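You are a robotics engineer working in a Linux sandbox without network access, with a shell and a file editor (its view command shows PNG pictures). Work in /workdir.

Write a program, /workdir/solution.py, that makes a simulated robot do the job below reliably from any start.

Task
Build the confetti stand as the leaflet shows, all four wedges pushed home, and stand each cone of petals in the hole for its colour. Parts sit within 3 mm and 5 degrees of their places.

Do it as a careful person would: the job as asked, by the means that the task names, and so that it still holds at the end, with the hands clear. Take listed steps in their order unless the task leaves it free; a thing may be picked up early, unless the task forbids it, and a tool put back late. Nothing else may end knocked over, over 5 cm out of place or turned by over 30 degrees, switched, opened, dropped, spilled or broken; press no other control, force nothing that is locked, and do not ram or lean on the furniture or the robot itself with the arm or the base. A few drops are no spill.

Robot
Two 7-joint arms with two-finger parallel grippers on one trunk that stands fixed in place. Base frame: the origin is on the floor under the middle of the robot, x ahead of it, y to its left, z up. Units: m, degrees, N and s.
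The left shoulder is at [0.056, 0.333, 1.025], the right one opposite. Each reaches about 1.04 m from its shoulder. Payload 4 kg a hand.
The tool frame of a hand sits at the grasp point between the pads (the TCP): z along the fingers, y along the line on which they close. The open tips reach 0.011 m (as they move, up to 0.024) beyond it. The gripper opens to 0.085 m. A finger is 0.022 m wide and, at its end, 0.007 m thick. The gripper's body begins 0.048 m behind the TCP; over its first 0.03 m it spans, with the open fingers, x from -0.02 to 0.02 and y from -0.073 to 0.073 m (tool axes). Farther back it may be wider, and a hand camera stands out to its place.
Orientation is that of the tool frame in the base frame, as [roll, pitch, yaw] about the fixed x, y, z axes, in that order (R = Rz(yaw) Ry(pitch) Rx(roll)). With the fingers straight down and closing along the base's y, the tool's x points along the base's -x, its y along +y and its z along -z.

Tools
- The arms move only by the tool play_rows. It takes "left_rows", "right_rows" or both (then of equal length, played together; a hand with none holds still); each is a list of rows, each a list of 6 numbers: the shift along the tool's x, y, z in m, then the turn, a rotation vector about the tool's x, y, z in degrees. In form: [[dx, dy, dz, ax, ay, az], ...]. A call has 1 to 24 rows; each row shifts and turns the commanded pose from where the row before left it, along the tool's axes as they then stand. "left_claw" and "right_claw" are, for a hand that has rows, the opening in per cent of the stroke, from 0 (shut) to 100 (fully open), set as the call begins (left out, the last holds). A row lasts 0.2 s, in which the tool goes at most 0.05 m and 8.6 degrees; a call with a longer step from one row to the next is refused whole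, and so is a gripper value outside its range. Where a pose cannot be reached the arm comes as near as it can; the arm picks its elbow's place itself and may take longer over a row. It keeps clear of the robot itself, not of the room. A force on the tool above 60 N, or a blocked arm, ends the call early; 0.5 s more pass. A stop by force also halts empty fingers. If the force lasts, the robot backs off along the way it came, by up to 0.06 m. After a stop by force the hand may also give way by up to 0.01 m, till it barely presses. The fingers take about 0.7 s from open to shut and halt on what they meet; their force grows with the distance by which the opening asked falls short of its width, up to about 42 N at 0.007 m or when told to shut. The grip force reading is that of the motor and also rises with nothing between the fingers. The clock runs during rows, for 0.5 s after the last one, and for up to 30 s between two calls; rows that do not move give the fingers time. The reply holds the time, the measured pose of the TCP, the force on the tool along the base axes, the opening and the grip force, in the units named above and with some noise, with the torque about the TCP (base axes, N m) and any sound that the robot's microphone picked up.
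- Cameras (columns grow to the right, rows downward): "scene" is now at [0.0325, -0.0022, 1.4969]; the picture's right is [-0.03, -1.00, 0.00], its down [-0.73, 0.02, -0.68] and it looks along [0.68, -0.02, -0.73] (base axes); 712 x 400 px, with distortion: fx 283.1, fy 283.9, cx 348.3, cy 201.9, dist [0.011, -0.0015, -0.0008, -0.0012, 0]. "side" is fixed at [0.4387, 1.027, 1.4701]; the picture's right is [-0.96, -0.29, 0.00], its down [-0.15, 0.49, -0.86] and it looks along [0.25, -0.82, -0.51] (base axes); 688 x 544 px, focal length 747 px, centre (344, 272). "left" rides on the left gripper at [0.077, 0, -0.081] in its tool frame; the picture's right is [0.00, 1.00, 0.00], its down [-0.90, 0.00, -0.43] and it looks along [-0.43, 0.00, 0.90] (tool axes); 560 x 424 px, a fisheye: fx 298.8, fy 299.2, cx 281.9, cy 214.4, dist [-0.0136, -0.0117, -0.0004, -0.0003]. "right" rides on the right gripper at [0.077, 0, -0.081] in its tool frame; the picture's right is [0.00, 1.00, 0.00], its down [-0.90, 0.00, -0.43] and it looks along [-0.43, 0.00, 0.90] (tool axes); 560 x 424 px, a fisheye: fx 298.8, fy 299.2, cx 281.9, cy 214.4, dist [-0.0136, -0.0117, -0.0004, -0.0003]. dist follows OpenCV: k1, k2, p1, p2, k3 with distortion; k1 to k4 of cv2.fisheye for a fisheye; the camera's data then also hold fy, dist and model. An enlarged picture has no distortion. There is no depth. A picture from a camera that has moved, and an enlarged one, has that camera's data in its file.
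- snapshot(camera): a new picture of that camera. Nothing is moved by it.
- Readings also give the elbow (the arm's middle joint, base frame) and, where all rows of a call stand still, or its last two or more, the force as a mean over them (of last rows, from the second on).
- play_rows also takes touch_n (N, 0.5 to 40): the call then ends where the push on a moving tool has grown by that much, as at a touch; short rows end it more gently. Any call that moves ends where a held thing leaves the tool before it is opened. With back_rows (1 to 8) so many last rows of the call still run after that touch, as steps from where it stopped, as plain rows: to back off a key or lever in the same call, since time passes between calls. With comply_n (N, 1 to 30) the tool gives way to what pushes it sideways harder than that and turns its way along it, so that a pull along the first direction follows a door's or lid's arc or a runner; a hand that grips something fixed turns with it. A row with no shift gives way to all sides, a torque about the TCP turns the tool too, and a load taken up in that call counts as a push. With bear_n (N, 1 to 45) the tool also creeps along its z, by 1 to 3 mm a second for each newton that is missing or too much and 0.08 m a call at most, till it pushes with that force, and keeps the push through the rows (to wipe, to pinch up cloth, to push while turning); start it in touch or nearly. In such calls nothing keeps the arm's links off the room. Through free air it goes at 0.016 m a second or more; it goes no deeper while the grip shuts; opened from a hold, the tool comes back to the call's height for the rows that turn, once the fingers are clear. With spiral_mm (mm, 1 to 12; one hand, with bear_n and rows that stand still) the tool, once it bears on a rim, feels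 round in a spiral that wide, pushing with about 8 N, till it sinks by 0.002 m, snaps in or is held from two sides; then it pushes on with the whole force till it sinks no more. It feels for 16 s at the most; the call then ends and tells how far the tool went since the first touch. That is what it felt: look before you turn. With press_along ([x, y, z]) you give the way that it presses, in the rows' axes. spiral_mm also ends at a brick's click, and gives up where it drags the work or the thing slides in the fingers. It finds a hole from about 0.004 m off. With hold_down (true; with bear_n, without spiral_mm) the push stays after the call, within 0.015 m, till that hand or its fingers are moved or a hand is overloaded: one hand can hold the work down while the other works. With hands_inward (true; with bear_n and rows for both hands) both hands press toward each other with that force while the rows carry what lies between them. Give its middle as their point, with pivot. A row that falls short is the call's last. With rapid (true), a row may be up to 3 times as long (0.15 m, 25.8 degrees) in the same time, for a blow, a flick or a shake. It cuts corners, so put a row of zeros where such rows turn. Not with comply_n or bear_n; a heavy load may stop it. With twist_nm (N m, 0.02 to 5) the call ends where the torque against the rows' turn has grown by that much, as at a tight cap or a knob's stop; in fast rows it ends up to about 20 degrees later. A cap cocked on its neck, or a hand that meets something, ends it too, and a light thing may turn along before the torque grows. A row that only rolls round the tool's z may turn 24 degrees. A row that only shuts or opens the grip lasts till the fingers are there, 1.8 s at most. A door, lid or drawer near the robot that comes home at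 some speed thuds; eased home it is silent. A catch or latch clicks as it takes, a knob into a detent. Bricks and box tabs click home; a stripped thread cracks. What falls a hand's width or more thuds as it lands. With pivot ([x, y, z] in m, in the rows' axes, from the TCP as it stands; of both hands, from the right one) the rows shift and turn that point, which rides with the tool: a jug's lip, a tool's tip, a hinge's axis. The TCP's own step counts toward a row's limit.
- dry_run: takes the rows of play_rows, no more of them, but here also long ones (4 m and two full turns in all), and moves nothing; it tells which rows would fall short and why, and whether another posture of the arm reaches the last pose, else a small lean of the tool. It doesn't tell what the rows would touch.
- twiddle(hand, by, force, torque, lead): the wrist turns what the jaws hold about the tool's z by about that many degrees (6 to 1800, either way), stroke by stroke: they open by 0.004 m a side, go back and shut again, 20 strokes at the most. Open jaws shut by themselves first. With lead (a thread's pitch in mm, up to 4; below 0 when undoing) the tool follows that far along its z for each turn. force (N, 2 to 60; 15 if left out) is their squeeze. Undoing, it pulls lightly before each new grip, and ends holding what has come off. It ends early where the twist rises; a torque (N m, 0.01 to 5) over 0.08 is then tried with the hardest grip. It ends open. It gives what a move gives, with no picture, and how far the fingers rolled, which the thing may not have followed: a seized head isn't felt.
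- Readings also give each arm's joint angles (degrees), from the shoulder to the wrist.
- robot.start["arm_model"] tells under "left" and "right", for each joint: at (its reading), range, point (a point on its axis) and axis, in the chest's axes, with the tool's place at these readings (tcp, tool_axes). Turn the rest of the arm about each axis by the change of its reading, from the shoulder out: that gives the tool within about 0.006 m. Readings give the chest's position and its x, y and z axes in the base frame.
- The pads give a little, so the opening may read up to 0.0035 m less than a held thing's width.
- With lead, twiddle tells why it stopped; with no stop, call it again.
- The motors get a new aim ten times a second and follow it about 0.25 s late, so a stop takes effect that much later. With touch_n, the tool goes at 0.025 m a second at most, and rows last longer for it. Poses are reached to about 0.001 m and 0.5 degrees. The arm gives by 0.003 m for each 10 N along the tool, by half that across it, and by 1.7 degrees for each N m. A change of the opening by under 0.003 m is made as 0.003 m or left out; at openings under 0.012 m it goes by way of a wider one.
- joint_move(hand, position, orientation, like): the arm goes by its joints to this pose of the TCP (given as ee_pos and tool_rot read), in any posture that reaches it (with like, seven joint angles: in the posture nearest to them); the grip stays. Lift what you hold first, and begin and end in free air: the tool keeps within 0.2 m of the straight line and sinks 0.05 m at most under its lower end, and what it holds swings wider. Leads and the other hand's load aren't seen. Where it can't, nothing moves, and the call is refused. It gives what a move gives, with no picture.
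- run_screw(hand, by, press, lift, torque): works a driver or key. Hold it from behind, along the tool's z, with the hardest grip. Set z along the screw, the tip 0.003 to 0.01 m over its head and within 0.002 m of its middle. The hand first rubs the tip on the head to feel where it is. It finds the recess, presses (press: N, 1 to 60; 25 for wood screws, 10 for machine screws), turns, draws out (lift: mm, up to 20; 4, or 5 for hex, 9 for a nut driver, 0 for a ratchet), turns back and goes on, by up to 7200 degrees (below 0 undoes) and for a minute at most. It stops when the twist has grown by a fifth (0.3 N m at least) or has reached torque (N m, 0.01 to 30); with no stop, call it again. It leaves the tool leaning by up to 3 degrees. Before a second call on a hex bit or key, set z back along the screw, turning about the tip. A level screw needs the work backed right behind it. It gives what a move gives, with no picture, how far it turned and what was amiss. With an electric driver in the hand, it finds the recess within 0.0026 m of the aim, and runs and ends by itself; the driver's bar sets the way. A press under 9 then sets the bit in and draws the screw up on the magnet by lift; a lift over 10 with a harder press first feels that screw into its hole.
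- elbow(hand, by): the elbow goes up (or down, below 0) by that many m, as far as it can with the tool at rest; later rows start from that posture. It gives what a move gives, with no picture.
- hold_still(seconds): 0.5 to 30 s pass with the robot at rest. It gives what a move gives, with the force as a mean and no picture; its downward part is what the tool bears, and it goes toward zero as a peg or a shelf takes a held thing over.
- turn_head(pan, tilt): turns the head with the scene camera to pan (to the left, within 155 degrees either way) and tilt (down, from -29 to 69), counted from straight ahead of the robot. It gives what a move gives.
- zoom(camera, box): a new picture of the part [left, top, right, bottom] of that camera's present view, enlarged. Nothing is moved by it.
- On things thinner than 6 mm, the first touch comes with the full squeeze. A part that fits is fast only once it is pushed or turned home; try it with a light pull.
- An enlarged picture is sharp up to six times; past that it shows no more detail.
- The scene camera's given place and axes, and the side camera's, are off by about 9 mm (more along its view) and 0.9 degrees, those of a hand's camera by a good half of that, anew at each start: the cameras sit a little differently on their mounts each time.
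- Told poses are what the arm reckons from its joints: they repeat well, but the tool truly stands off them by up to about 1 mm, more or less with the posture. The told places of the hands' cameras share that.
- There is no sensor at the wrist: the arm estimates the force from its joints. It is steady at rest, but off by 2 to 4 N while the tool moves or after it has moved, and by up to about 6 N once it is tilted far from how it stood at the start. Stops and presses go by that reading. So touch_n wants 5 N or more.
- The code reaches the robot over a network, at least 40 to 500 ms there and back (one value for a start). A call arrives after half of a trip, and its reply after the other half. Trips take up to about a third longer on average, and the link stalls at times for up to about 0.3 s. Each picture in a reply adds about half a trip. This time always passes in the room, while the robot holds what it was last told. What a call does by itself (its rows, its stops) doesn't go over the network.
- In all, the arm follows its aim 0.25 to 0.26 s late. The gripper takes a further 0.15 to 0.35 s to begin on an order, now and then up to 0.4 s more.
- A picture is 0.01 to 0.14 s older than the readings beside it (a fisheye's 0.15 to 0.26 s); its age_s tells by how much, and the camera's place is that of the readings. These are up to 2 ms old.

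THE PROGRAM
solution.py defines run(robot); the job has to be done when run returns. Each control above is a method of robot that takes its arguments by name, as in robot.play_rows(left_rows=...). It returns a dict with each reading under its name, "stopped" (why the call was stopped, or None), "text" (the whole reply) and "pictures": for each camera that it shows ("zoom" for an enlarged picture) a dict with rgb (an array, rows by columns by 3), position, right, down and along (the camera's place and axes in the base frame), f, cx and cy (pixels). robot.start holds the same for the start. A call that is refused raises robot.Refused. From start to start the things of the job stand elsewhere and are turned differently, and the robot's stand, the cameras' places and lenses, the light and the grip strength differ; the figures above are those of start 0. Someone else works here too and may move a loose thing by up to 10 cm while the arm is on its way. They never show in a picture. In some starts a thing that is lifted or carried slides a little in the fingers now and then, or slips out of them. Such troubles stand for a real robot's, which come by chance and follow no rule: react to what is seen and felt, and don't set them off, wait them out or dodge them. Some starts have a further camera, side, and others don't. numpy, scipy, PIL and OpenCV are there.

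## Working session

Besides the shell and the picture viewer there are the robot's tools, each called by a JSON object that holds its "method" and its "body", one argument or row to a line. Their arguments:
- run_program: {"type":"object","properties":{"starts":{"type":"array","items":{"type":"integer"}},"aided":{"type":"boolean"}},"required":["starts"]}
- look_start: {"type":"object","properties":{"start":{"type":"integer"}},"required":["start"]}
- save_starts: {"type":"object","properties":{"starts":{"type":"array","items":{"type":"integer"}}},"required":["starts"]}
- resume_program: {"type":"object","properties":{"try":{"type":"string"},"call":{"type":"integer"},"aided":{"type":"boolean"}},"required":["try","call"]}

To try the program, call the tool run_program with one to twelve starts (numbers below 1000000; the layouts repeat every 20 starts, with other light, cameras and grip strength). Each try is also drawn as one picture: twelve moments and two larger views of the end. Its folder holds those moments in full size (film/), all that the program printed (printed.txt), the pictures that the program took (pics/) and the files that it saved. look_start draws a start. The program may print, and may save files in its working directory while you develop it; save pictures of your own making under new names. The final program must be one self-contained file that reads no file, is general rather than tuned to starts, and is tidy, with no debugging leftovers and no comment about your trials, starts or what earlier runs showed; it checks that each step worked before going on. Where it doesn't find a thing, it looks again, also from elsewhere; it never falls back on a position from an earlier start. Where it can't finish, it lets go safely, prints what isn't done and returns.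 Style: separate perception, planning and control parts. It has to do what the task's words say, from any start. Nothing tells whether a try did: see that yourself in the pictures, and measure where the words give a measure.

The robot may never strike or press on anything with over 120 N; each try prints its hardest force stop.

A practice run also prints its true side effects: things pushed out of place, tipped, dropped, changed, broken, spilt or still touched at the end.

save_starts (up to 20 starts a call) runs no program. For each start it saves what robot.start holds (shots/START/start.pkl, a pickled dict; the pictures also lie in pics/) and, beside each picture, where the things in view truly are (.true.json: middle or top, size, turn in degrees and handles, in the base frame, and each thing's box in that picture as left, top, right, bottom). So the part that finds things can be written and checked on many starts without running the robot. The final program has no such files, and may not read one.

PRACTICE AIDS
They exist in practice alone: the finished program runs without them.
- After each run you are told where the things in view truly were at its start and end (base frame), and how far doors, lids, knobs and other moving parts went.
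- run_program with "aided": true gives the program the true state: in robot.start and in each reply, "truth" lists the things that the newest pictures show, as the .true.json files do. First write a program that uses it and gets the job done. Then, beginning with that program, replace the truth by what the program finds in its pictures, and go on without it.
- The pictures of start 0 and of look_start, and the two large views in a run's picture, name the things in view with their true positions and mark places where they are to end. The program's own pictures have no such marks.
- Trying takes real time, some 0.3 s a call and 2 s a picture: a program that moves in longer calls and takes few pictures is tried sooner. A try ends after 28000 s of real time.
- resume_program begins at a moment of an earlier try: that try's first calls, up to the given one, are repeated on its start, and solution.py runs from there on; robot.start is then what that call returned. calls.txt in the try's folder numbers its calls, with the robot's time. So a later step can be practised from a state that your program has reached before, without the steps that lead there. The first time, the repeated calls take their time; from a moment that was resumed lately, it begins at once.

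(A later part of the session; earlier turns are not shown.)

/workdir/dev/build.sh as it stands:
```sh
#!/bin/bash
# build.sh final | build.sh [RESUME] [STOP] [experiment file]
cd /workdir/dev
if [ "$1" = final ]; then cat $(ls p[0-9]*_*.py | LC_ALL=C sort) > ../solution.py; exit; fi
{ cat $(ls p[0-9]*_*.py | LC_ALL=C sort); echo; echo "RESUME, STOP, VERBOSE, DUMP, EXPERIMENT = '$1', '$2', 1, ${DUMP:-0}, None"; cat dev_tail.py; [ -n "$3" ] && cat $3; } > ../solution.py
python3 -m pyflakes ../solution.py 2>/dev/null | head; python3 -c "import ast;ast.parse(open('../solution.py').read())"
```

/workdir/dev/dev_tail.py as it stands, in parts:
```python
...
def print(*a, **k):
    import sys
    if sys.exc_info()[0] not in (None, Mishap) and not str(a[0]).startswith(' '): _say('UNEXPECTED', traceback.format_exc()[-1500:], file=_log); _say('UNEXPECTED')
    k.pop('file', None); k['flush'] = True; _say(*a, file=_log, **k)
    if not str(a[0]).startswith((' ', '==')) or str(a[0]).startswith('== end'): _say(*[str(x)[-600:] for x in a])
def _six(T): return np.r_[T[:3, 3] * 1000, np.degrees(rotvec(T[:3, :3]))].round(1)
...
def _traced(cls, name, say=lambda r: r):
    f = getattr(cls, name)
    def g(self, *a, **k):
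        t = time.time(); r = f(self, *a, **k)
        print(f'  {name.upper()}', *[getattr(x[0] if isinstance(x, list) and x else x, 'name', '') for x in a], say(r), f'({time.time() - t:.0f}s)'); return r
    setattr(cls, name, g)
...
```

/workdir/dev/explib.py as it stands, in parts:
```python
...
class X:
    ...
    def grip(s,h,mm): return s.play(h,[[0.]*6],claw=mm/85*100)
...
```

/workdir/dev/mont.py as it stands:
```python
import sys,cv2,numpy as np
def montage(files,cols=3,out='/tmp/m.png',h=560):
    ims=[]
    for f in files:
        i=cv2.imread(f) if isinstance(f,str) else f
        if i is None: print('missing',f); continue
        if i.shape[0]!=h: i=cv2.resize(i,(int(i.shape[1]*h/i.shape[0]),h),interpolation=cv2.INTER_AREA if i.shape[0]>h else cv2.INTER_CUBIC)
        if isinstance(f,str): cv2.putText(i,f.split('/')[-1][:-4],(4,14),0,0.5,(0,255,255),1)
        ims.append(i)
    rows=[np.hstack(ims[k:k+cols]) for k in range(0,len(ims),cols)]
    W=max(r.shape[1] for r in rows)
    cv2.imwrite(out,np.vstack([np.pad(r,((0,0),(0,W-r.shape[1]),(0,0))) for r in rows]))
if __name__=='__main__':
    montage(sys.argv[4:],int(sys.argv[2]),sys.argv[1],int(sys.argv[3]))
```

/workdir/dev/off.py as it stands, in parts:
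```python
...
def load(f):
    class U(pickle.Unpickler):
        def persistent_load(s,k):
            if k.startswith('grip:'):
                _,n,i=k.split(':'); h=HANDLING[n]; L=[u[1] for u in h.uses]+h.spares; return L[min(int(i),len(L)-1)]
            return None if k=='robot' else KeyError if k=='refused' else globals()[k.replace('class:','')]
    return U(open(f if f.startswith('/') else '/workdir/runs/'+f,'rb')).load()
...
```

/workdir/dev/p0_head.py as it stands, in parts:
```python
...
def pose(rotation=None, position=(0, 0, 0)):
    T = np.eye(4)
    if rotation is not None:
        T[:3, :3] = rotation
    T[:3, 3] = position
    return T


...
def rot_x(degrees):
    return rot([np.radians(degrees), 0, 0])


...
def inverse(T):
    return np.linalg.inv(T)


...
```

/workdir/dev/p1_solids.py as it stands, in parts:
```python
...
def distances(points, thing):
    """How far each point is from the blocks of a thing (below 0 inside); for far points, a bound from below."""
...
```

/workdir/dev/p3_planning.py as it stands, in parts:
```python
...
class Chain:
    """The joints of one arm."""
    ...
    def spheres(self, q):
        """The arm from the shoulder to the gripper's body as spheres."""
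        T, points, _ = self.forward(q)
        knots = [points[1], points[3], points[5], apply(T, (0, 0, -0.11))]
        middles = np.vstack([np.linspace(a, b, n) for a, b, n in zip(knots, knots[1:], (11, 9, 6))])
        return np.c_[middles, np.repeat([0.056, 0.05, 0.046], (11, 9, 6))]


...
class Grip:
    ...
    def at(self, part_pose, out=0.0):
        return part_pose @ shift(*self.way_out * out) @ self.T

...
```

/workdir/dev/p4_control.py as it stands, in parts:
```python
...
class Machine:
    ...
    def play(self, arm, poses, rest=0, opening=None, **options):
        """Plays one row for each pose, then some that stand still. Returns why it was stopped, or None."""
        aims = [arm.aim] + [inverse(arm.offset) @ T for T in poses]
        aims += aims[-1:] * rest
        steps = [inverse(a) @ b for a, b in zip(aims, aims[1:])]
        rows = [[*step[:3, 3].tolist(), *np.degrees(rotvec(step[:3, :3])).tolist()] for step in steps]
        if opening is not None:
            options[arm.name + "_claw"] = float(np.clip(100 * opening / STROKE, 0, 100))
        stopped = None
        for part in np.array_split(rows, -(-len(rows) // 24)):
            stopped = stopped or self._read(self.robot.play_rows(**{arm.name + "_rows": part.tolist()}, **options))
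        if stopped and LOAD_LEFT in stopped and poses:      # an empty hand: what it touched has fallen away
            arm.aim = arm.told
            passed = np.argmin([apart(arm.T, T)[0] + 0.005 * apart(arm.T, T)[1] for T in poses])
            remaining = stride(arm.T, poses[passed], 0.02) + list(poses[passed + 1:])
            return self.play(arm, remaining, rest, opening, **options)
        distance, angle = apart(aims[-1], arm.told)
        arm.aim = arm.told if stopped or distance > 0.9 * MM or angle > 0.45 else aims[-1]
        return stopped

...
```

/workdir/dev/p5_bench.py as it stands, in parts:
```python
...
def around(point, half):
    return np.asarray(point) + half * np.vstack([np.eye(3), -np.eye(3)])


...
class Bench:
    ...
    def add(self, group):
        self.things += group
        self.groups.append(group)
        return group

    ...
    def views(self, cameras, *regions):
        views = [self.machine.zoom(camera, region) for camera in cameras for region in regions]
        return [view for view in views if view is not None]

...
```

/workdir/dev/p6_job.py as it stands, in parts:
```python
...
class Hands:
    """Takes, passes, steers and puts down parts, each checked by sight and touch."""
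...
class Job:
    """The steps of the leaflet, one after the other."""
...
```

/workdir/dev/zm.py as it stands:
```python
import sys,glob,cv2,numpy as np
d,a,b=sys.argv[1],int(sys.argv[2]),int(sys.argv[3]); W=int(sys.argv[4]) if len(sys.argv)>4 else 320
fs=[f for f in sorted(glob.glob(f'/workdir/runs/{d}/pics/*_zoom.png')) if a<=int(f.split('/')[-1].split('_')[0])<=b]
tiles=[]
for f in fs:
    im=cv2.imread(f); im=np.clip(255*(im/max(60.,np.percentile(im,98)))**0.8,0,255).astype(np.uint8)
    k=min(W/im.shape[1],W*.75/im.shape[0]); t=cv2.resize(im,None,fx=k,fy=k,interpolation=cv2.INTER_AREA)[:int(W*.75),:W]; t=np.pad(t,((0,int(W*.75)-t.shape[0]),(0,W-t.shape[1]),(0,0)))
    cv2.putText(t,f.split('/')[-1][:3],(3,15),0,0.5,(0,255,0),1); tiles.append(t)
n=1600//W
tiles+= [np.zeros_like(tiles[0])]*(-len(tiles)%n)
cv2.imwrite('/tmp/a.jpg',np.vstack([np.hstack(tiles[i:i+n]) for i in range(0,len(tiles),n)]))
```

View /tmp/a.jpg

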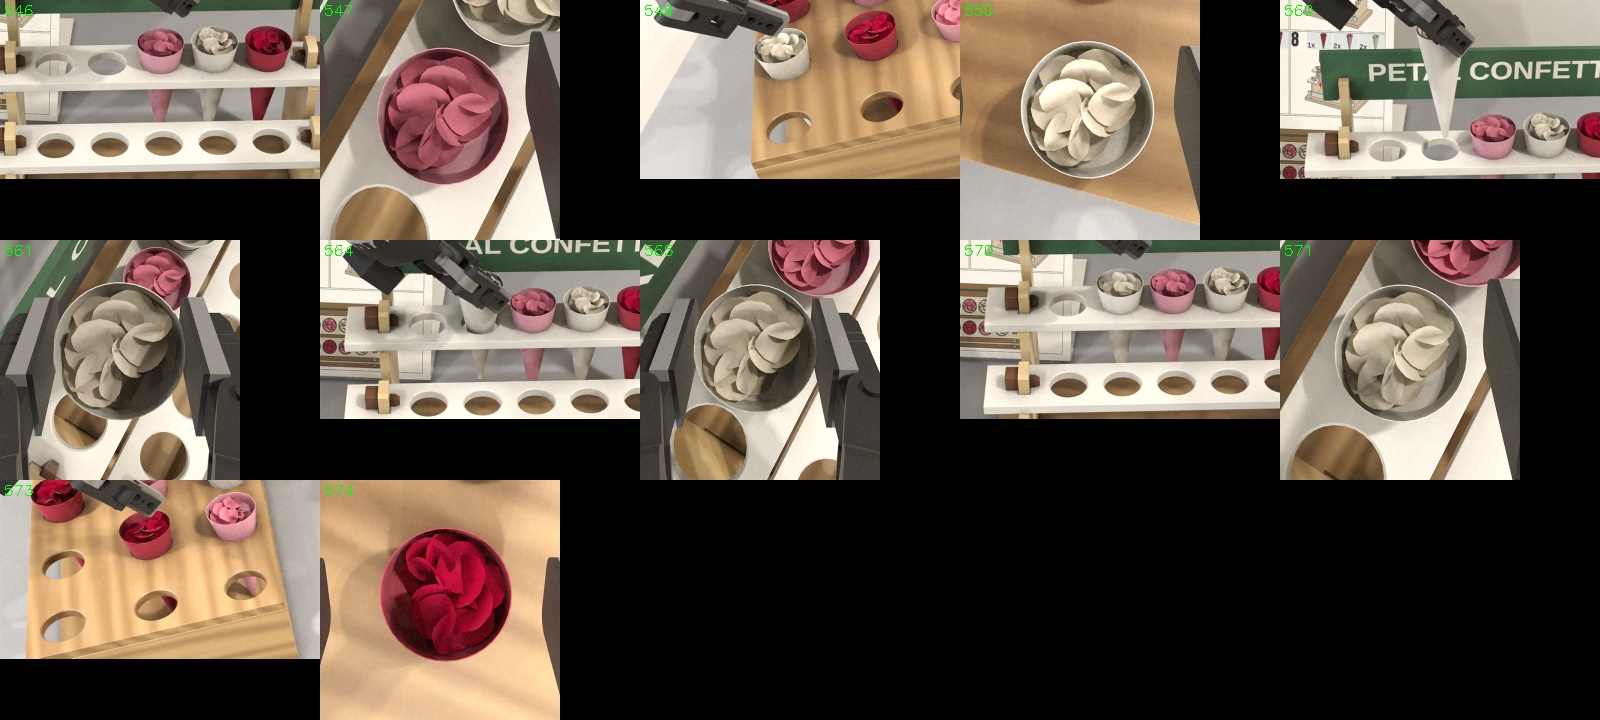

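```bash
cd /workdir/dev; cat > t30.py <<'E'
from off import *
start=pickle.load(open('/workdir/shots/10/start.pkl','rb'))
ch=Chain(start,'left')
for f in sorted(glob.glob('/workdir/runs/032_start50/pics/*_zoom.json')):
    n=int(f.split('/')[-1][:3])
    if not 548<n<900: continue
    j=json.load(open(f))
    if n==549: print(j)
    if j['position'][0]<0.2: continue
    print(n,np.round(j['position'],3),np.round(j['along'],2),j.get('camera'))
E
python3 t30.py | head -50; sed -n '680,853p' ../runs/032_start50/calls.txt | cut -d' ' -f1,2,4 | sed 's/play_rows/p/; s/zoom/z/' | tr '\n' ';'
```

```text
{'position': [0.0363, -0.0001, 1.5031], 'right': [-0.0008, -1.0, 0.0], 'down': [-0.6812, 0.0006, -0.7321], 'along': [0.7321, -0.0006, -0.6812], 'f': 2403.3, 'cx': 1424.5, 'cy': -0.7, 'age_s': 0.042}
550 [0.676 0.425 1.023] [ 0.14 -0.21 -0.97] None
561 [0.816 0.021 1.142] [ 0.13 -0.22 -0.97] None
565 [0.812 0.018 1.057] [ 0.18 -0.19 -0.97] None
571 [0.808 0.021 1.096] [ 0.2  -0.2  -0.96] None
574 [0.712 0.342 1.02 ] [ 0.06 -0.06 -1.  ] None
589 [0.829 0.054 1.136] [ 0.04 -0.07 -1.  ] None
593 [0.822 0.052 1.052] [ 0.1  -0.04 -0.99] None
598 [0.822 0.052 1.093] [ 0.11 -0.04 -0.99] None
602 [0.83  0.053 1.087] [ 0.05 -0.06 -1.  ] None
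617 [0.737 0.072 1.193] [-0.03  0.   -1.  ] None
620 [0.737 0.072 1.193] [-0.03  0.   -1.  ] None
624 [0.831 0.054 1.087] [ 0.04 -0.06 -1.  ] None
637 [0.736 0.072 1.194] [-0.03  0.   -1.  ] None
640 [0.736 0.072 1.194] [-0.03  0.   -1.  ] None
644 [0.832 0.054 1.086] [ 0.05 -0.06 -1.  ] None
657 [0.738 0.071 1.193] [-0.04 -0.   -1.  ] None
659 [0.738 0.071 1.193] [-0.04 -0.   -1.  ] None
664 [0.832 0.054 1.087] [ 0.05 -0.06 -1.  ] None
678 [0.738 0.071 1.193] [-0.03  0.   -1.  ] None
680 [0.738 0.071 1.193] [-0.03  0.   -1.  ] None
684 [0.832 0.054 1.087] [ 0.05 -0.06 -1.  ] None
698 [0.738 0.07  1.192] [-0.03  0.01 -1.  ] None
700 [0.738 0.07  1.192] [-0.03  0.01 -1.  ] None
704 [0.832 0.054 1.086] [ 0.05 -0.06 -1.  ] None
718 [0.737 0.07  1.193] [-0.04  0.   -1.  ] None
720 [0.737 0.07  1.193] [-0.04  0.   -1.  ] None
724 [0.832 0.053 1.087] [ 0.05 -0.06 -1.  ] None
738 [0.737 0.072 1.194] [-0.03 -0.   -1.  ] None
741 [0.737 0.072 1.194] [-0.03 -0.   -1.  ] None
745 [0.789 0.311 1.024] [ 0.18 -0.18 -0.97] None
761 [ 0.755 -0.127  1.099] [ 0.17 -0.19 -0.97] None
765 [ 0.769 -0.137  1.013] [ 0.09 -0.1  -0.99] None
770 [ 0.769 -0.141  1.054] [ 0.09 -0.08 -0.99] None
773 [0.719 0.287 1.021] [ 0.14 -0.21 -0.97] None
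784 [ 0.756 -0.079  1.099] [ 0.13 -0.2  -0.97] None
788 [ 0.75  -0.082  1.016] [ 0.17 -0.18 -0.97] None
793 [ 0.748 -0.081  1.056] [ 0.18 -0.18 -0.97] None
796 [0.743 0.449 1.021] [ 0.14 -0.22 -0.97] None
812 [ 0.751 -0.032  1.096] [ 0.13 -0.21 -0.97] None
816 [ 0.746 -0.034  1.013] [ 0.2  -0.18 -0.96] None
821 [ 0.742 -0.036  1.054] [ 0.21 -0.18 -0.96] None
824 [0.766 0.38  1.023] [ 0.14 -0.22 -0.97] None
845 [0.75  0.017 1.098] [ 0.14 -0.21 -0.97] None
849 [0.744 0.015 1.015] [ 0.19 -0.19 -0.96] None
854 [0.741 0.015 1.057] [ 0.21 -0.18 -0.96] None
857 [0.834 0.402 1.022] [ 0.14 -0.21 -0.97] None
878 [0.747 0.065 1.099] [ 0.13 -0.21 -0.97] None
883 [0.744 0.062 1.016] [ 0.18 -0.18 -0.97] None
888 [0.742 0.061 1.057] [ 0.18 -0.18 -0.97] None
680 1183.1 z;681 1184.8 z;682 1186.2 z;683 1189.9 p;684 1190.0 z;685 1211.8 z;686 1212.0 z;687 1212.1 z;688 1216.1 p;689 1216.2 z;690 1216.3 z;691 1218.1 p;692 1220.5 p;693 1221.7 p;694 1222.5 p;695 1223.2 p;696 1224.0 p;697 1225.3 p;698 1226.3 p;699 1227.1 p;700 1227.8 p;701 1228.6 p;702 1233.0 p;703 1237.1 p;704 1241.0 p;705 1241.1 z;706 1241.2 z;707 1244.4 p;708 1247.6 p;709 1247.7 z;710 1247.8 z;711 1250.4 p;712 1251.6 p;713 1253.3 p;714 1253.4 z;715 1253.6 z;716 1260.5 p;717 1260.5 z;718 1260.7 z;719 1262.1 p;720 1264.5 p;721 1265.7 p;722 1266.5 p;723 1267.2 p;724 1268.0 p;725 1271.6 p;726 1277.1 p;727 1277.2 z;728 1277.3 z;729 1279.8 p;730 1283.0 p;731 1283.1 z;732 1283.2 z;733 1285.7 p;734 1286.8 p;735 1288.6 p;736 1288.8 z;737 1288.9 z;738 1296.3 p;739 1296.4 z;740 1296.5 z;741 1298.1 p;742 1300.5 p;743 1301.7 p;744 1302.5 p;745 1303.2 p;746 1304.0 p;747 1305.3 p;748 1306.6 p;749 1307.4 p;750 1308.2 p;751 1309.0 p;752 1312.5 p;753 1316.1 p;754 1319.3 p;755 1319.3 z;756 1319.5 z;757 1322.1 p;758 1325.3 p;759 1325.4 z;760 1325.5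 z;761 1328.0 p;762 1328.9 p;763 1330.9 p;764 1331.1 z;765 1331.2 z;766 1338.2 p;767 1338.2 z;768 1338.3 z;769 1339.9 p;770 1342.3 p;771 1343.5 p;772 1344.3 p;773 1345.0 p;774 1345.8 p;775 1347.1 p;776 1348.3 p;777 1349.1 p;778 1349.9 p;779 1350.7 p;780 1351.9 p;781 1353.1 p;782 1353.9 p;783 1354.7 p;784 1355.5 p;785 1359.0 p;786 1364.4 p;787 1364.4 z;788 1364.6 z;789 1367.4 p;790 1370.5 p;791 1370.6 z;792 1370.8 z;793 1373.3 p;794 1374.5 p;795 1376.3 p;796 1376.3 z;797 1376.5 z;798 1383.3 p;799 1383.4 z;800 1383.5 z;801 1384.9 p;802 1387.3 p;803 1388.4 p;804 1389.2 p;805 1390.0 p;806 1390.8 p;807 1392.1 p;808 1393.0 p;809 1393.8 p;810 1394.6 p;811 1395.4 p;812 1396.7 p;813 1397.9 p;814 1398.6 p;815 1399.4 p;816 1400.2 p;817 1403.8 p;818 1407.1 p;819 1410.0 p;820 1410.1 z;821 1410.2 z;822 1412.6 p;823 1415.8 p;824 1415.9 z;825 1416.0 z;826 1418.5 p;827 1419.7 p;828 1421.7 p;829 1421.7 z;830 1421.9 z;831 1426.6 p;832 1429.2 joint_move;833 1429.2 z;834 1434.7 p;835 1434.8 z;836 1434.9 z;837 1436.4 p;838 1438.8 p;839 1440.0 p;840 1440.7 p;841 1441.5 p;842 1442.3 p;843 1443.7 p;844 1447.7 p;845 1447.7 z;846 1447.8 z;847 1450.2 p;848 1451.1 p;849 1452.9 p;850 1453.0 z;851 1453.2 z;852 1460.4 p;853 1460.5 z;
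```

```bash
cd /workdir/dev; python3 zm.py 032_start50 588 602 400; cp /tmp/a.jpg /tmp/b.jpg; python3 zm.py 032_start50 889 930 400; python3 -c "
import cv2,numpy as np
cv2.imwrite('/tmp/a.jpg',np.vstack([cv2.imread('/tmp/b.jpg'),cv2.imread('/tmp/a.jpg')]))"
```

```text
(no output)
```

View /tmp/a.jpg

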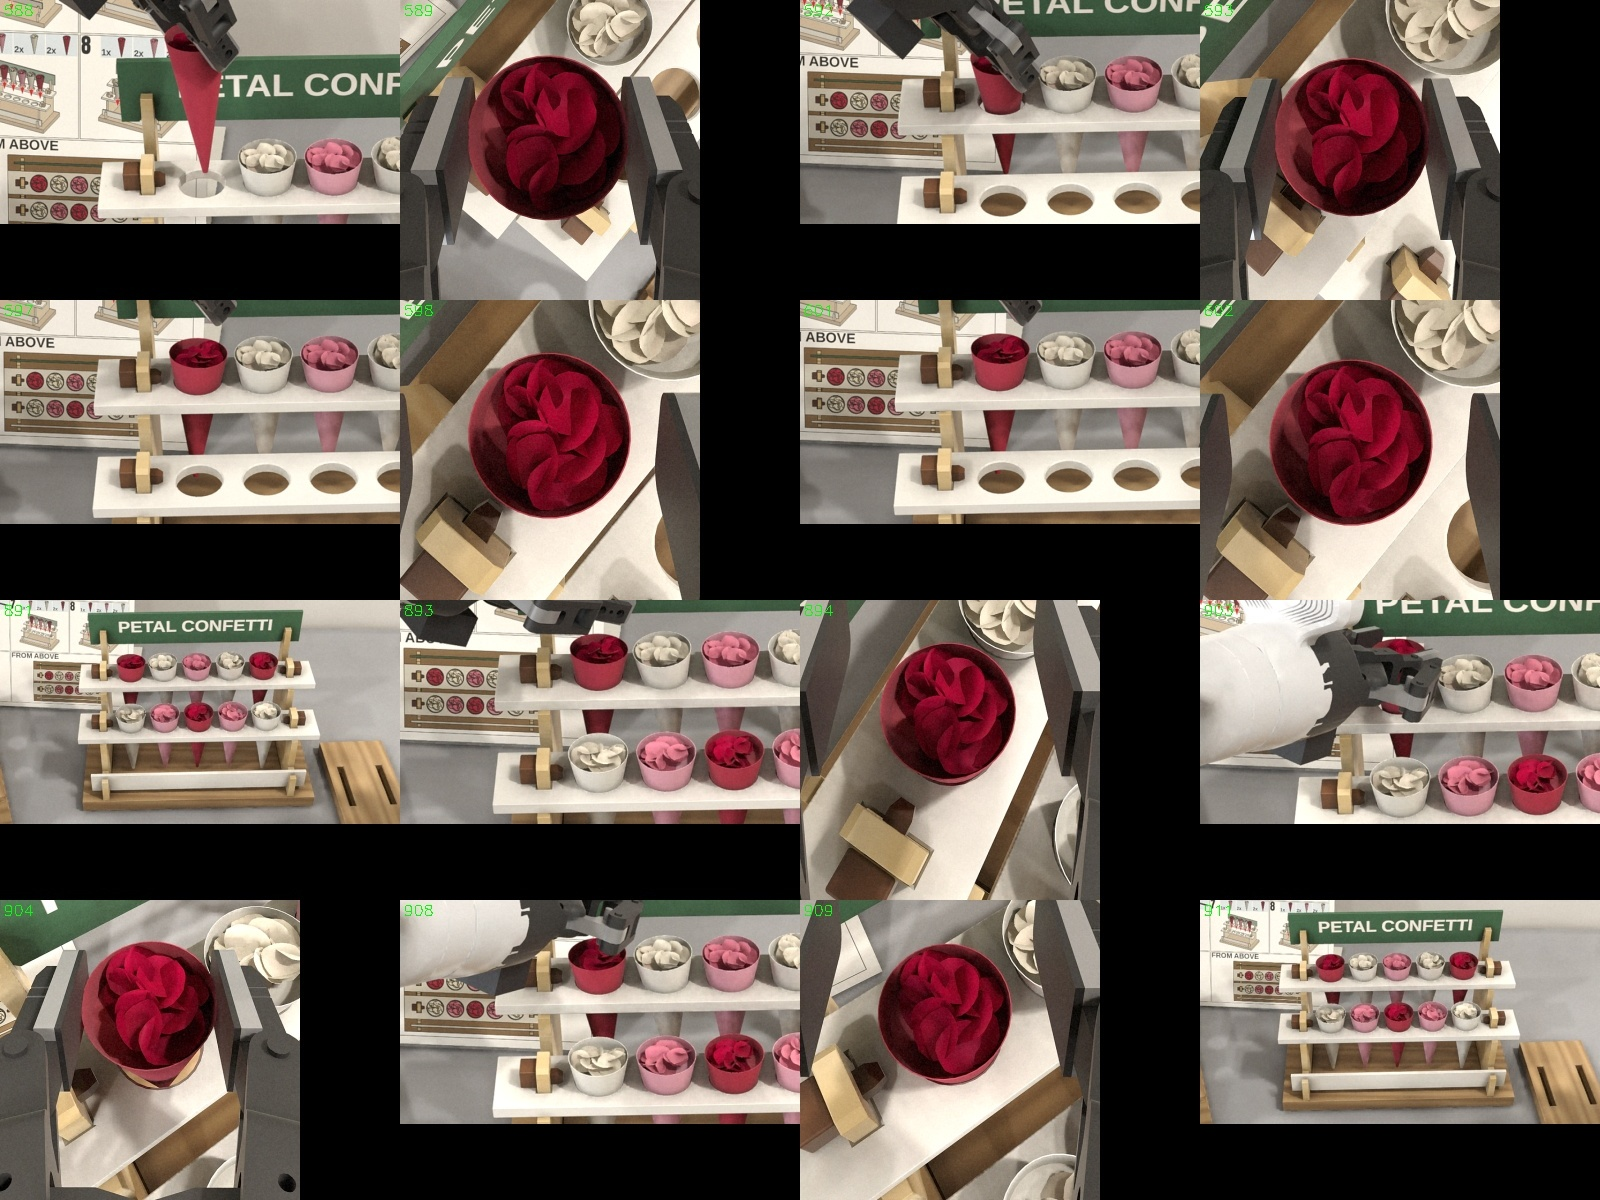

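```bash
cd /workdir/dev; cat > x_reseat.py <<'E'

_settle = Job.settle
_forced = set()
def _settle_forced(self, part, seat, cameras):
    part = _settle(self, part, seat, cameras)
    if part.name == 'cone':
        print('  LEAN', round(float(np.degrees(np.arccos(part.T[2, 2]))), 1))
        if id(part) not in _forced:
            _forced.add(id(part))
            class Fake: T = pose(rot_x(10))
            return Fake
    return part
Job.settle = _settle_forced
Job.ATTEMPTS = 4
_traced(Planner, 'cone_slants')
_close = Hands.close_on
def _close_logged(self, arm, part, grip):
    goal = grip.at(part.T)
    try: return _close(self, arm, part, grip)
    except Mishap:
        print('  CLOSE MISS', _six(inverse(goal) @ arm.T), 'room', [(t.name, round(1000 * float((distances(arm.spheres()[:, :3], t) - arm.spheres()[:, 3]).min()), 1)) for t in self.bench.things if t.name in ('sign', 'side', 'shelf', 'wedge')])
        self.machine.robot.snapshot(camera='scene'); self.bench.views(['scene'], around(goal[:3, 3], 0.12))
        raise
Hands.close_on = _close_logged
E
DUMP=0 ./build.sh "" "" x_reseat.py
```

```text
(no output)
```

{"method": "run_program", "body": {
  "starts": [50,10,53,59],
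  "aided": true
}}

```text
start 50: the program ran to its end; ended at 1458 s after 952 calls; force stops 0; side effects: none; picture: runs/033_start50/film.png
truly, at the start (base frame, m): stand base middle [0.788, -0.028, 0.751], turned -88.0 degrees; stand side middle [0.725, -0.254, 0.845], turned -86.0 degrees; stand side middle [0.729, -0.314, 0.845], turned -86.0 degrees; front rail middle [0.747, -0.402, 0.761], turned -10.0 degrees; sign board middle [0.738, -0.451, 0.772], turned -10.0 degrees; cone shelf middle [0.532, 0.024, 0.758], turned -86.0 degrees; locking wedge middle [0.521, -0.244, 0.747], turned 107.0 degrees; locking wedge middle [0.54, -0.329, 0.747], turned -83.0 degrees; cone shelf middle [0.618, 0.03, 0.758], turned -86.0 degrees; locking wedge middle [0.649, -0.188, 0.747], turned 74.0 degrees; locking wedge middle [0.565, -0.225, 0.747], turned -62.0 degrees; confetti cone middle [0.671, 0.423, 0.802], turned -71.0 degrees; confetti cone middle [0.763, 0.378, 0.802], turned -21.0 degrees; confetti cone middle [0.603, 0.4, 0.802], turned 29.0 degrees; confetti cone middle [0.718, 0.287, 0.802], turned 79.0 degrees; confetti cone middle [0.831, 0.402, 0.802], turned 129.0 degrees
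truly, at the end (base frame, m): stand base middle [0.789, -0.028, 0.751], turned -88.0 degrees; stand side middle [0.782, 0.107, 0.847], turned -88.0 degrees; stand side middle [0.793, -0.162, 0.847], turned -88.0 degrees; front rail middle [0.709, -0.031, 0.787], turned 92.0 degrees; sign board middle [0.865, -0.025, 0.947], turned 92.0 degrees; cone shelf middle [0.819, -0.026, 0.892], turned -88.0 degrees; locking wedge middle [0.813, 0.112, 0.904], turned 91.0 degrees; locking wedge middle [0.824, -0.164, 0.904], turned -86.0 degrees; cone shelf middle [0.754, -0.028, 0.852], turned -88.0 degrees; locking wedge middle [0.748, 0.109, 0.864], turned 90.0 degrees; locking wedge middle [0.759, -0.167, 0.864], turned -84.0 degrees; confetti cone middle [0.817, 0.021, 0.864], turned -80.0 degrees; confetti cone middle [0.753, 0.02, 0.825], turned -20.0 degrees; confetti cone middle [0.823, -0.122, 0.864], turned 25.0 degrees; confetti cone middle [0.756, -0.076, 0.825], turned 76.0 degrees; confetti cone middle [0.75, 0.067, 0.824], turned 130.0 degrees
cone 5 from the right on the upper shelf: the fingers met something on the way to the cone
cone 5 from the right on the upper shelf: the left arm did not get there: it fell short
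cone 5 from the right on the upper shelf: the cone slipped out of the fingers
The stand is built and filled.
== end t=1458 calls=952 real=1778 left: 0

start 10: the program ran to its end; ended at 1292 s after 848 calls; force stops 0; side effects: none; picture: runs/033_start10/film.png
truly, at the start (base frame, m): stand base middle [0.788, -0.028, 0.751], turned -88.0 degrees; stand side middle [0.725, -0.254, 0.845], turned -86.0 degrees; stand side middle [0.729, -0.314, 0.845], turned -86.0 degrees; front rail middle [0.747, -0.402, 0.761], turned -10.0 degrees; sign board middle [0.738, -0.451, 0.772], turned -10.0 degrees; cone shelf middle [0.532, 0.024, 0.758], turned -86.0 degrees; locking wedge middle [0.521, -0.244, 0.747], turned 107.0 degrees; locking wedge middle [0.54, -0.329, 0.747], turned -83.0 degrees; cone shelf middle [0.618, 0.03, 0.758], turned -86.0 degrees; locking wedge middle [0.649, -0.188, 0.747], turned 74.0 degrees; locking wedge middle [0.565, -0.225, 0.747], turned -62.0 degrees; confetti cone middle [0.671, 0.423, 0.802], turned -71.0 degrees; confetti cone middle [0.763, 0.378, 0.802], turned -21.0 degrees; confetti cone middle [0.603, 0.4, 0.802], turned 29.0 degrees; confetti cone middle [0.718, 0.287, 0.802], turned 79.0 degrees; confetti cone middle [0.831, 0.402, 0.802], turned 129.0 degrees
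truly, at the end (base frame, m): stand base middle [0.788, -0.028, 0.751], turned -88.0 degrees; stand side middle [0.78, 0.107, 0.847], turned -88.0 degrees; stand side middle [0.792, -0.163, 0.847], turned -87.0 degrees; front rail middle [0.709, -0.031, 0.787], turned 93.0 degrees; sign board middle [0.864, -0.024, 0.947], turned 93.0 degrees; cone shelf middle [0.817, -0.027, 0.892], turned -88.0 degrees; locking wedge middle [0.811, 0.11, 0.904], turned 93.0 degrees; locking wedge middle [0.759, -0.167, 0.864], turned -87.0 degrees; cone shelf middle [0.753, -0.03, 0.852], turned -88.0 degrees; locking wedge middle [0.747, 0.107, 0.864], turned 92.0 degrees; locking wedge middle [0.823, -0.164, 0.904], turned -88.0 degrees; confetti cone middle [0.816, 0.021, 0.865], turned -65.0 degrees; confetti cone middle [0.752, 0.018, 0.825], turned -20.0 degrees; confetti cone middle [0.822, -0.123, 0.865], turned 25.0 degrees; confetti cone middle [0.755, -0.078, 0.825], turned 77.0 degrees; confetti cone middle [0.749, 0.066, 0.824], turned 130.0 degrees
The stand is built and filled.
== end t=1292 calls=848 real=1540 left: 0

start 53: the program ran to its end; ended at 1138 s after 673 calls; force stops 0; side effects: stand cone broken; stand cone is still touched; picture: runs/033_start53/film.png
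truly, at the start (base frame, m): stand base middle [0.796, -0.002, 0.751], turned -86.0 degrees; stand side middle [0.729, -0.223, 0.845], turned -92.0 degrees; stand side middle [0.726, -0.283, 0.845], turned -92.0 degrees; front rail middle [0.717, -0.388, 0.761], turned 10.0 degrees; sign board middle [0.726, -0.437, 0.772], turned 10.0 degrees; cone shelf middle [0.536, 0.016, 0.758], turned -93.0 degrees; locking wedge middle [0.527, -0.237, 0.747], turned 66.0 degrees; locking wedge middle [0.511, -0.335, 0.747], turned -82.0 degrees; cone shelf middle [0.622, 0.011, 0.758], turned -93.0 degrees; locking wedge middle [0.573, -0.243, 0.747], turned 104.0 degrees; locking wedge middle [0.6, -0.311, 0.747], turned -84.0 degrees; confetti cone middle [0.66, 0.424, 0.802], turned -75.0 degrees; confetti cone middle [0.748, 0.373, 0.802], turned -25.0 degrees; confetti cone middle [0.59, 0.406, 0.802], turned 25.0 degrees; confetti cone middle [0.696, 0.285, 0.802], turned 75.0 degrees; confetti cone middle [0.817, 0.391, 0.802], turned 125.0 degrees
truly, at the end (base frame, m): stand base middle [0.796, -0.002, 0.751], turned -86.0 degrees; stand side middle [0.777, 0.131, 0.854], turned -85.0 degrees; stand side middle [0.8, -0.138, 0.85], turned -86.0 degrees; front rail middle [0.714, -0.009, 0.788], turned 94.0 degrees; sign board middle [0.861, 0.0, 0.955], turned 96.0 degrees; cone shelf middle [0.817, -0.002, 0.899], turned -85.0 degrees; locking wedge middle [0.803, 0.136, 0.913], turned 100.0 degrees; locking wedge middle [0.766, -0.143, 0.866], turned -85.0 degrees; cone shelf middle [0.754, -0.006, 0.856], turned -85.0 degrees; locking wedge middle [0.742, 0.13, 0.869], turned 95.0 degrees; locking wedge middle [0.829, -0.139, 0.909], turned -85.0 degrees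; confetti cone middle [0.816, 0.045, 0.872], turned -70.0 degrees; confetti cone middle [0.749, 0.373, 0.802], turned -25.0 degrees; confetti cone middle [0.829, -0.097, 0.87], turned 28.0 degrees; confetti cone middle [0.697, 0.285, 0.802], turned 75.0 degrees; confetti cone middle [0.819, 0.391, 0.802], turned 125.0 degrees
cone 5 from the right on the upper shelf: the fingers met something on the way to the cone
cone 5 from the right on the upper shelf: the fingers met something on the way to the cone
cone 5 from the right on the upper shelf: the left arm did not get there: it fell short
cone 5 from the right on the upper shelf: no free way for the left arm
cone 1 from the right on the lower shelf: no free way for the left arm
cone 1 from the right on the lower shelf: no free way for the left arm
cone 1 from the right on the lower shelf: no free way for the left arm
cone 1 from the right on the lower shelf: no free way for the left arm
cone 2 from the right on the lower shelf: no free way for the left arm
cone 2 from the right on the lower shelf: no free way for the left arm
cone 2 from the right on the lower shelf: no free way for the left arm
cone 2 from the right on the lower shelf: no free way for the left arm
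cone 3 from the right on the lower shelf: no free way for the left arm
cone 3 from the right on the lower shelf: no free way for the left arm
cone 3 from the right on the lower shelf: no free way for the left arm
cone 3 from the right on the lower shelf: no free way for the left arm
cone 4 from the right on the lower shelf: no free way for the left arm
cone 4 from the right on the lower shelf: no free way for the left arm
cone 4 from the right on the lower shelf: no free way for the left arm
cone 4 from the right on the lower shelf: no free way for the left arm
cone 5 from the right on the lower shelf: no free way for the left arm
cone 5 from the right on the lower shelf: no free way for the left arm
cone 5 from the right on the lower shelf: no free way for the left arm
cone 5 from the right on the lower shelf: no free way for the left arm
the last look: no free way for the left arm
leaving: no free way for the left arm
leaving: no free way for the left arm
Not done: cone 5 from the right on the upper shelf, cone 1 from the right on the lower shelf, cone 2 from the right on the lower shelf, cone 3 from the right on the lower shelf, cone 4 from the right on the lower shelf, cone 5 from the right on the lower shelf
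== end t=1138 calls=673 real=1461 left: 6

start 59: the program ran to its end; ended at 1428 s after 915 calls; force stops 0; side effects: none; picture: runs/033_start59/film.png
truly, at the start (base frame, m): stand base middle [0.791, -0.026, 0.751], turned -84.0 degrees; stand side middle [0.743, -0.242, 0.845], turned -90.0 degrees; stand side middle [0.743, -0.302, 0.845], turned -90.0 degrees; front rail middle [0.779, -0.423, 0.761], turned -18.0 degrees; sign board middle [0.764, -0.471, 0.772], turned -18.0 degrees; cone shelf middle [0.539, -0.031, 0.758], turned -89.0 degrees; locking wedge middle [0.547, -0.25, 0.747], turned 62.0 degrees; locking wedge middle [0.54, -0.318, 0.747], turned -101.0 degrees; cone shelf middle [0.625, -0.03, 0.758], turned -89.0 degrees; locking wedge middle [0.61, -0.235, 0.747], turned 100.0 degrees; locking wedge middle [0.59, -0.326, 0.747], turned -78.0 degrees; confetti cone middle [0.687, 0.419, 0.802], turned -100.0 degrees; confetti cone middle [0.745, 0.335, 0.802], turned -50.0 degrees; confetti cone middle [0.616, 0.431, 0.802], turned 0.0 degrees; confetti cone middle [0.662, 0.277, 0.802], turned 50.0 degrees; confetti cone middle [0.816, 0.323, 0.802], turned 100.0 degrees
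truly, at the end (base frame, m): stand base middle [0.791, -0.026, 0.751], turned -84.0 degrees; stand side middle [0.775, 0.109, 0.847], turned -84.0 degrees; stand side middle [0.804, -0.16, 0.847], turned -84.0 degrees; front rail middle [0.712, -0.034, 0.787], turned 96.0 degrees; sign board middle [0.867, -0.017, 0.947], turned 96.0 degrees; cone shelf middle [0.821, -0.022, 0.892], turned -84.0 degrees; locking wedge middle [0.741, 0.107, 0.864], turned 96.0 degrees; locking wedge middle [0.835, -0.158, 0.904], turned -84.0 degrees; cone shelf middle [0.756, -0.029, 0.852], turned -84.0 degrees; locking wedge middle [0.806, 0.116, 0.904], turned 96.0 degrees; locking wedge middle [0.77, -0.165, 0.864], turned -84.0 degrees; confetti cone middle [0.815, 0.026, 0.864], turned -106.0 degrees; confetti cone middle [0.751, 0.018, 0.825], turned -46.0 degrees; confetti cone middle [0.832, -0.117, 0.865], turned -1.0 degrees; confetti cone middle [0.76, -0.078, 0.825], turned 51.0 degrees; confetti cone middle [0.748, 0.066, 0.825], turned 104.0 degrees
The stand is built and filled.
== end t=1428 calls=915 real=1658 left: 0
```

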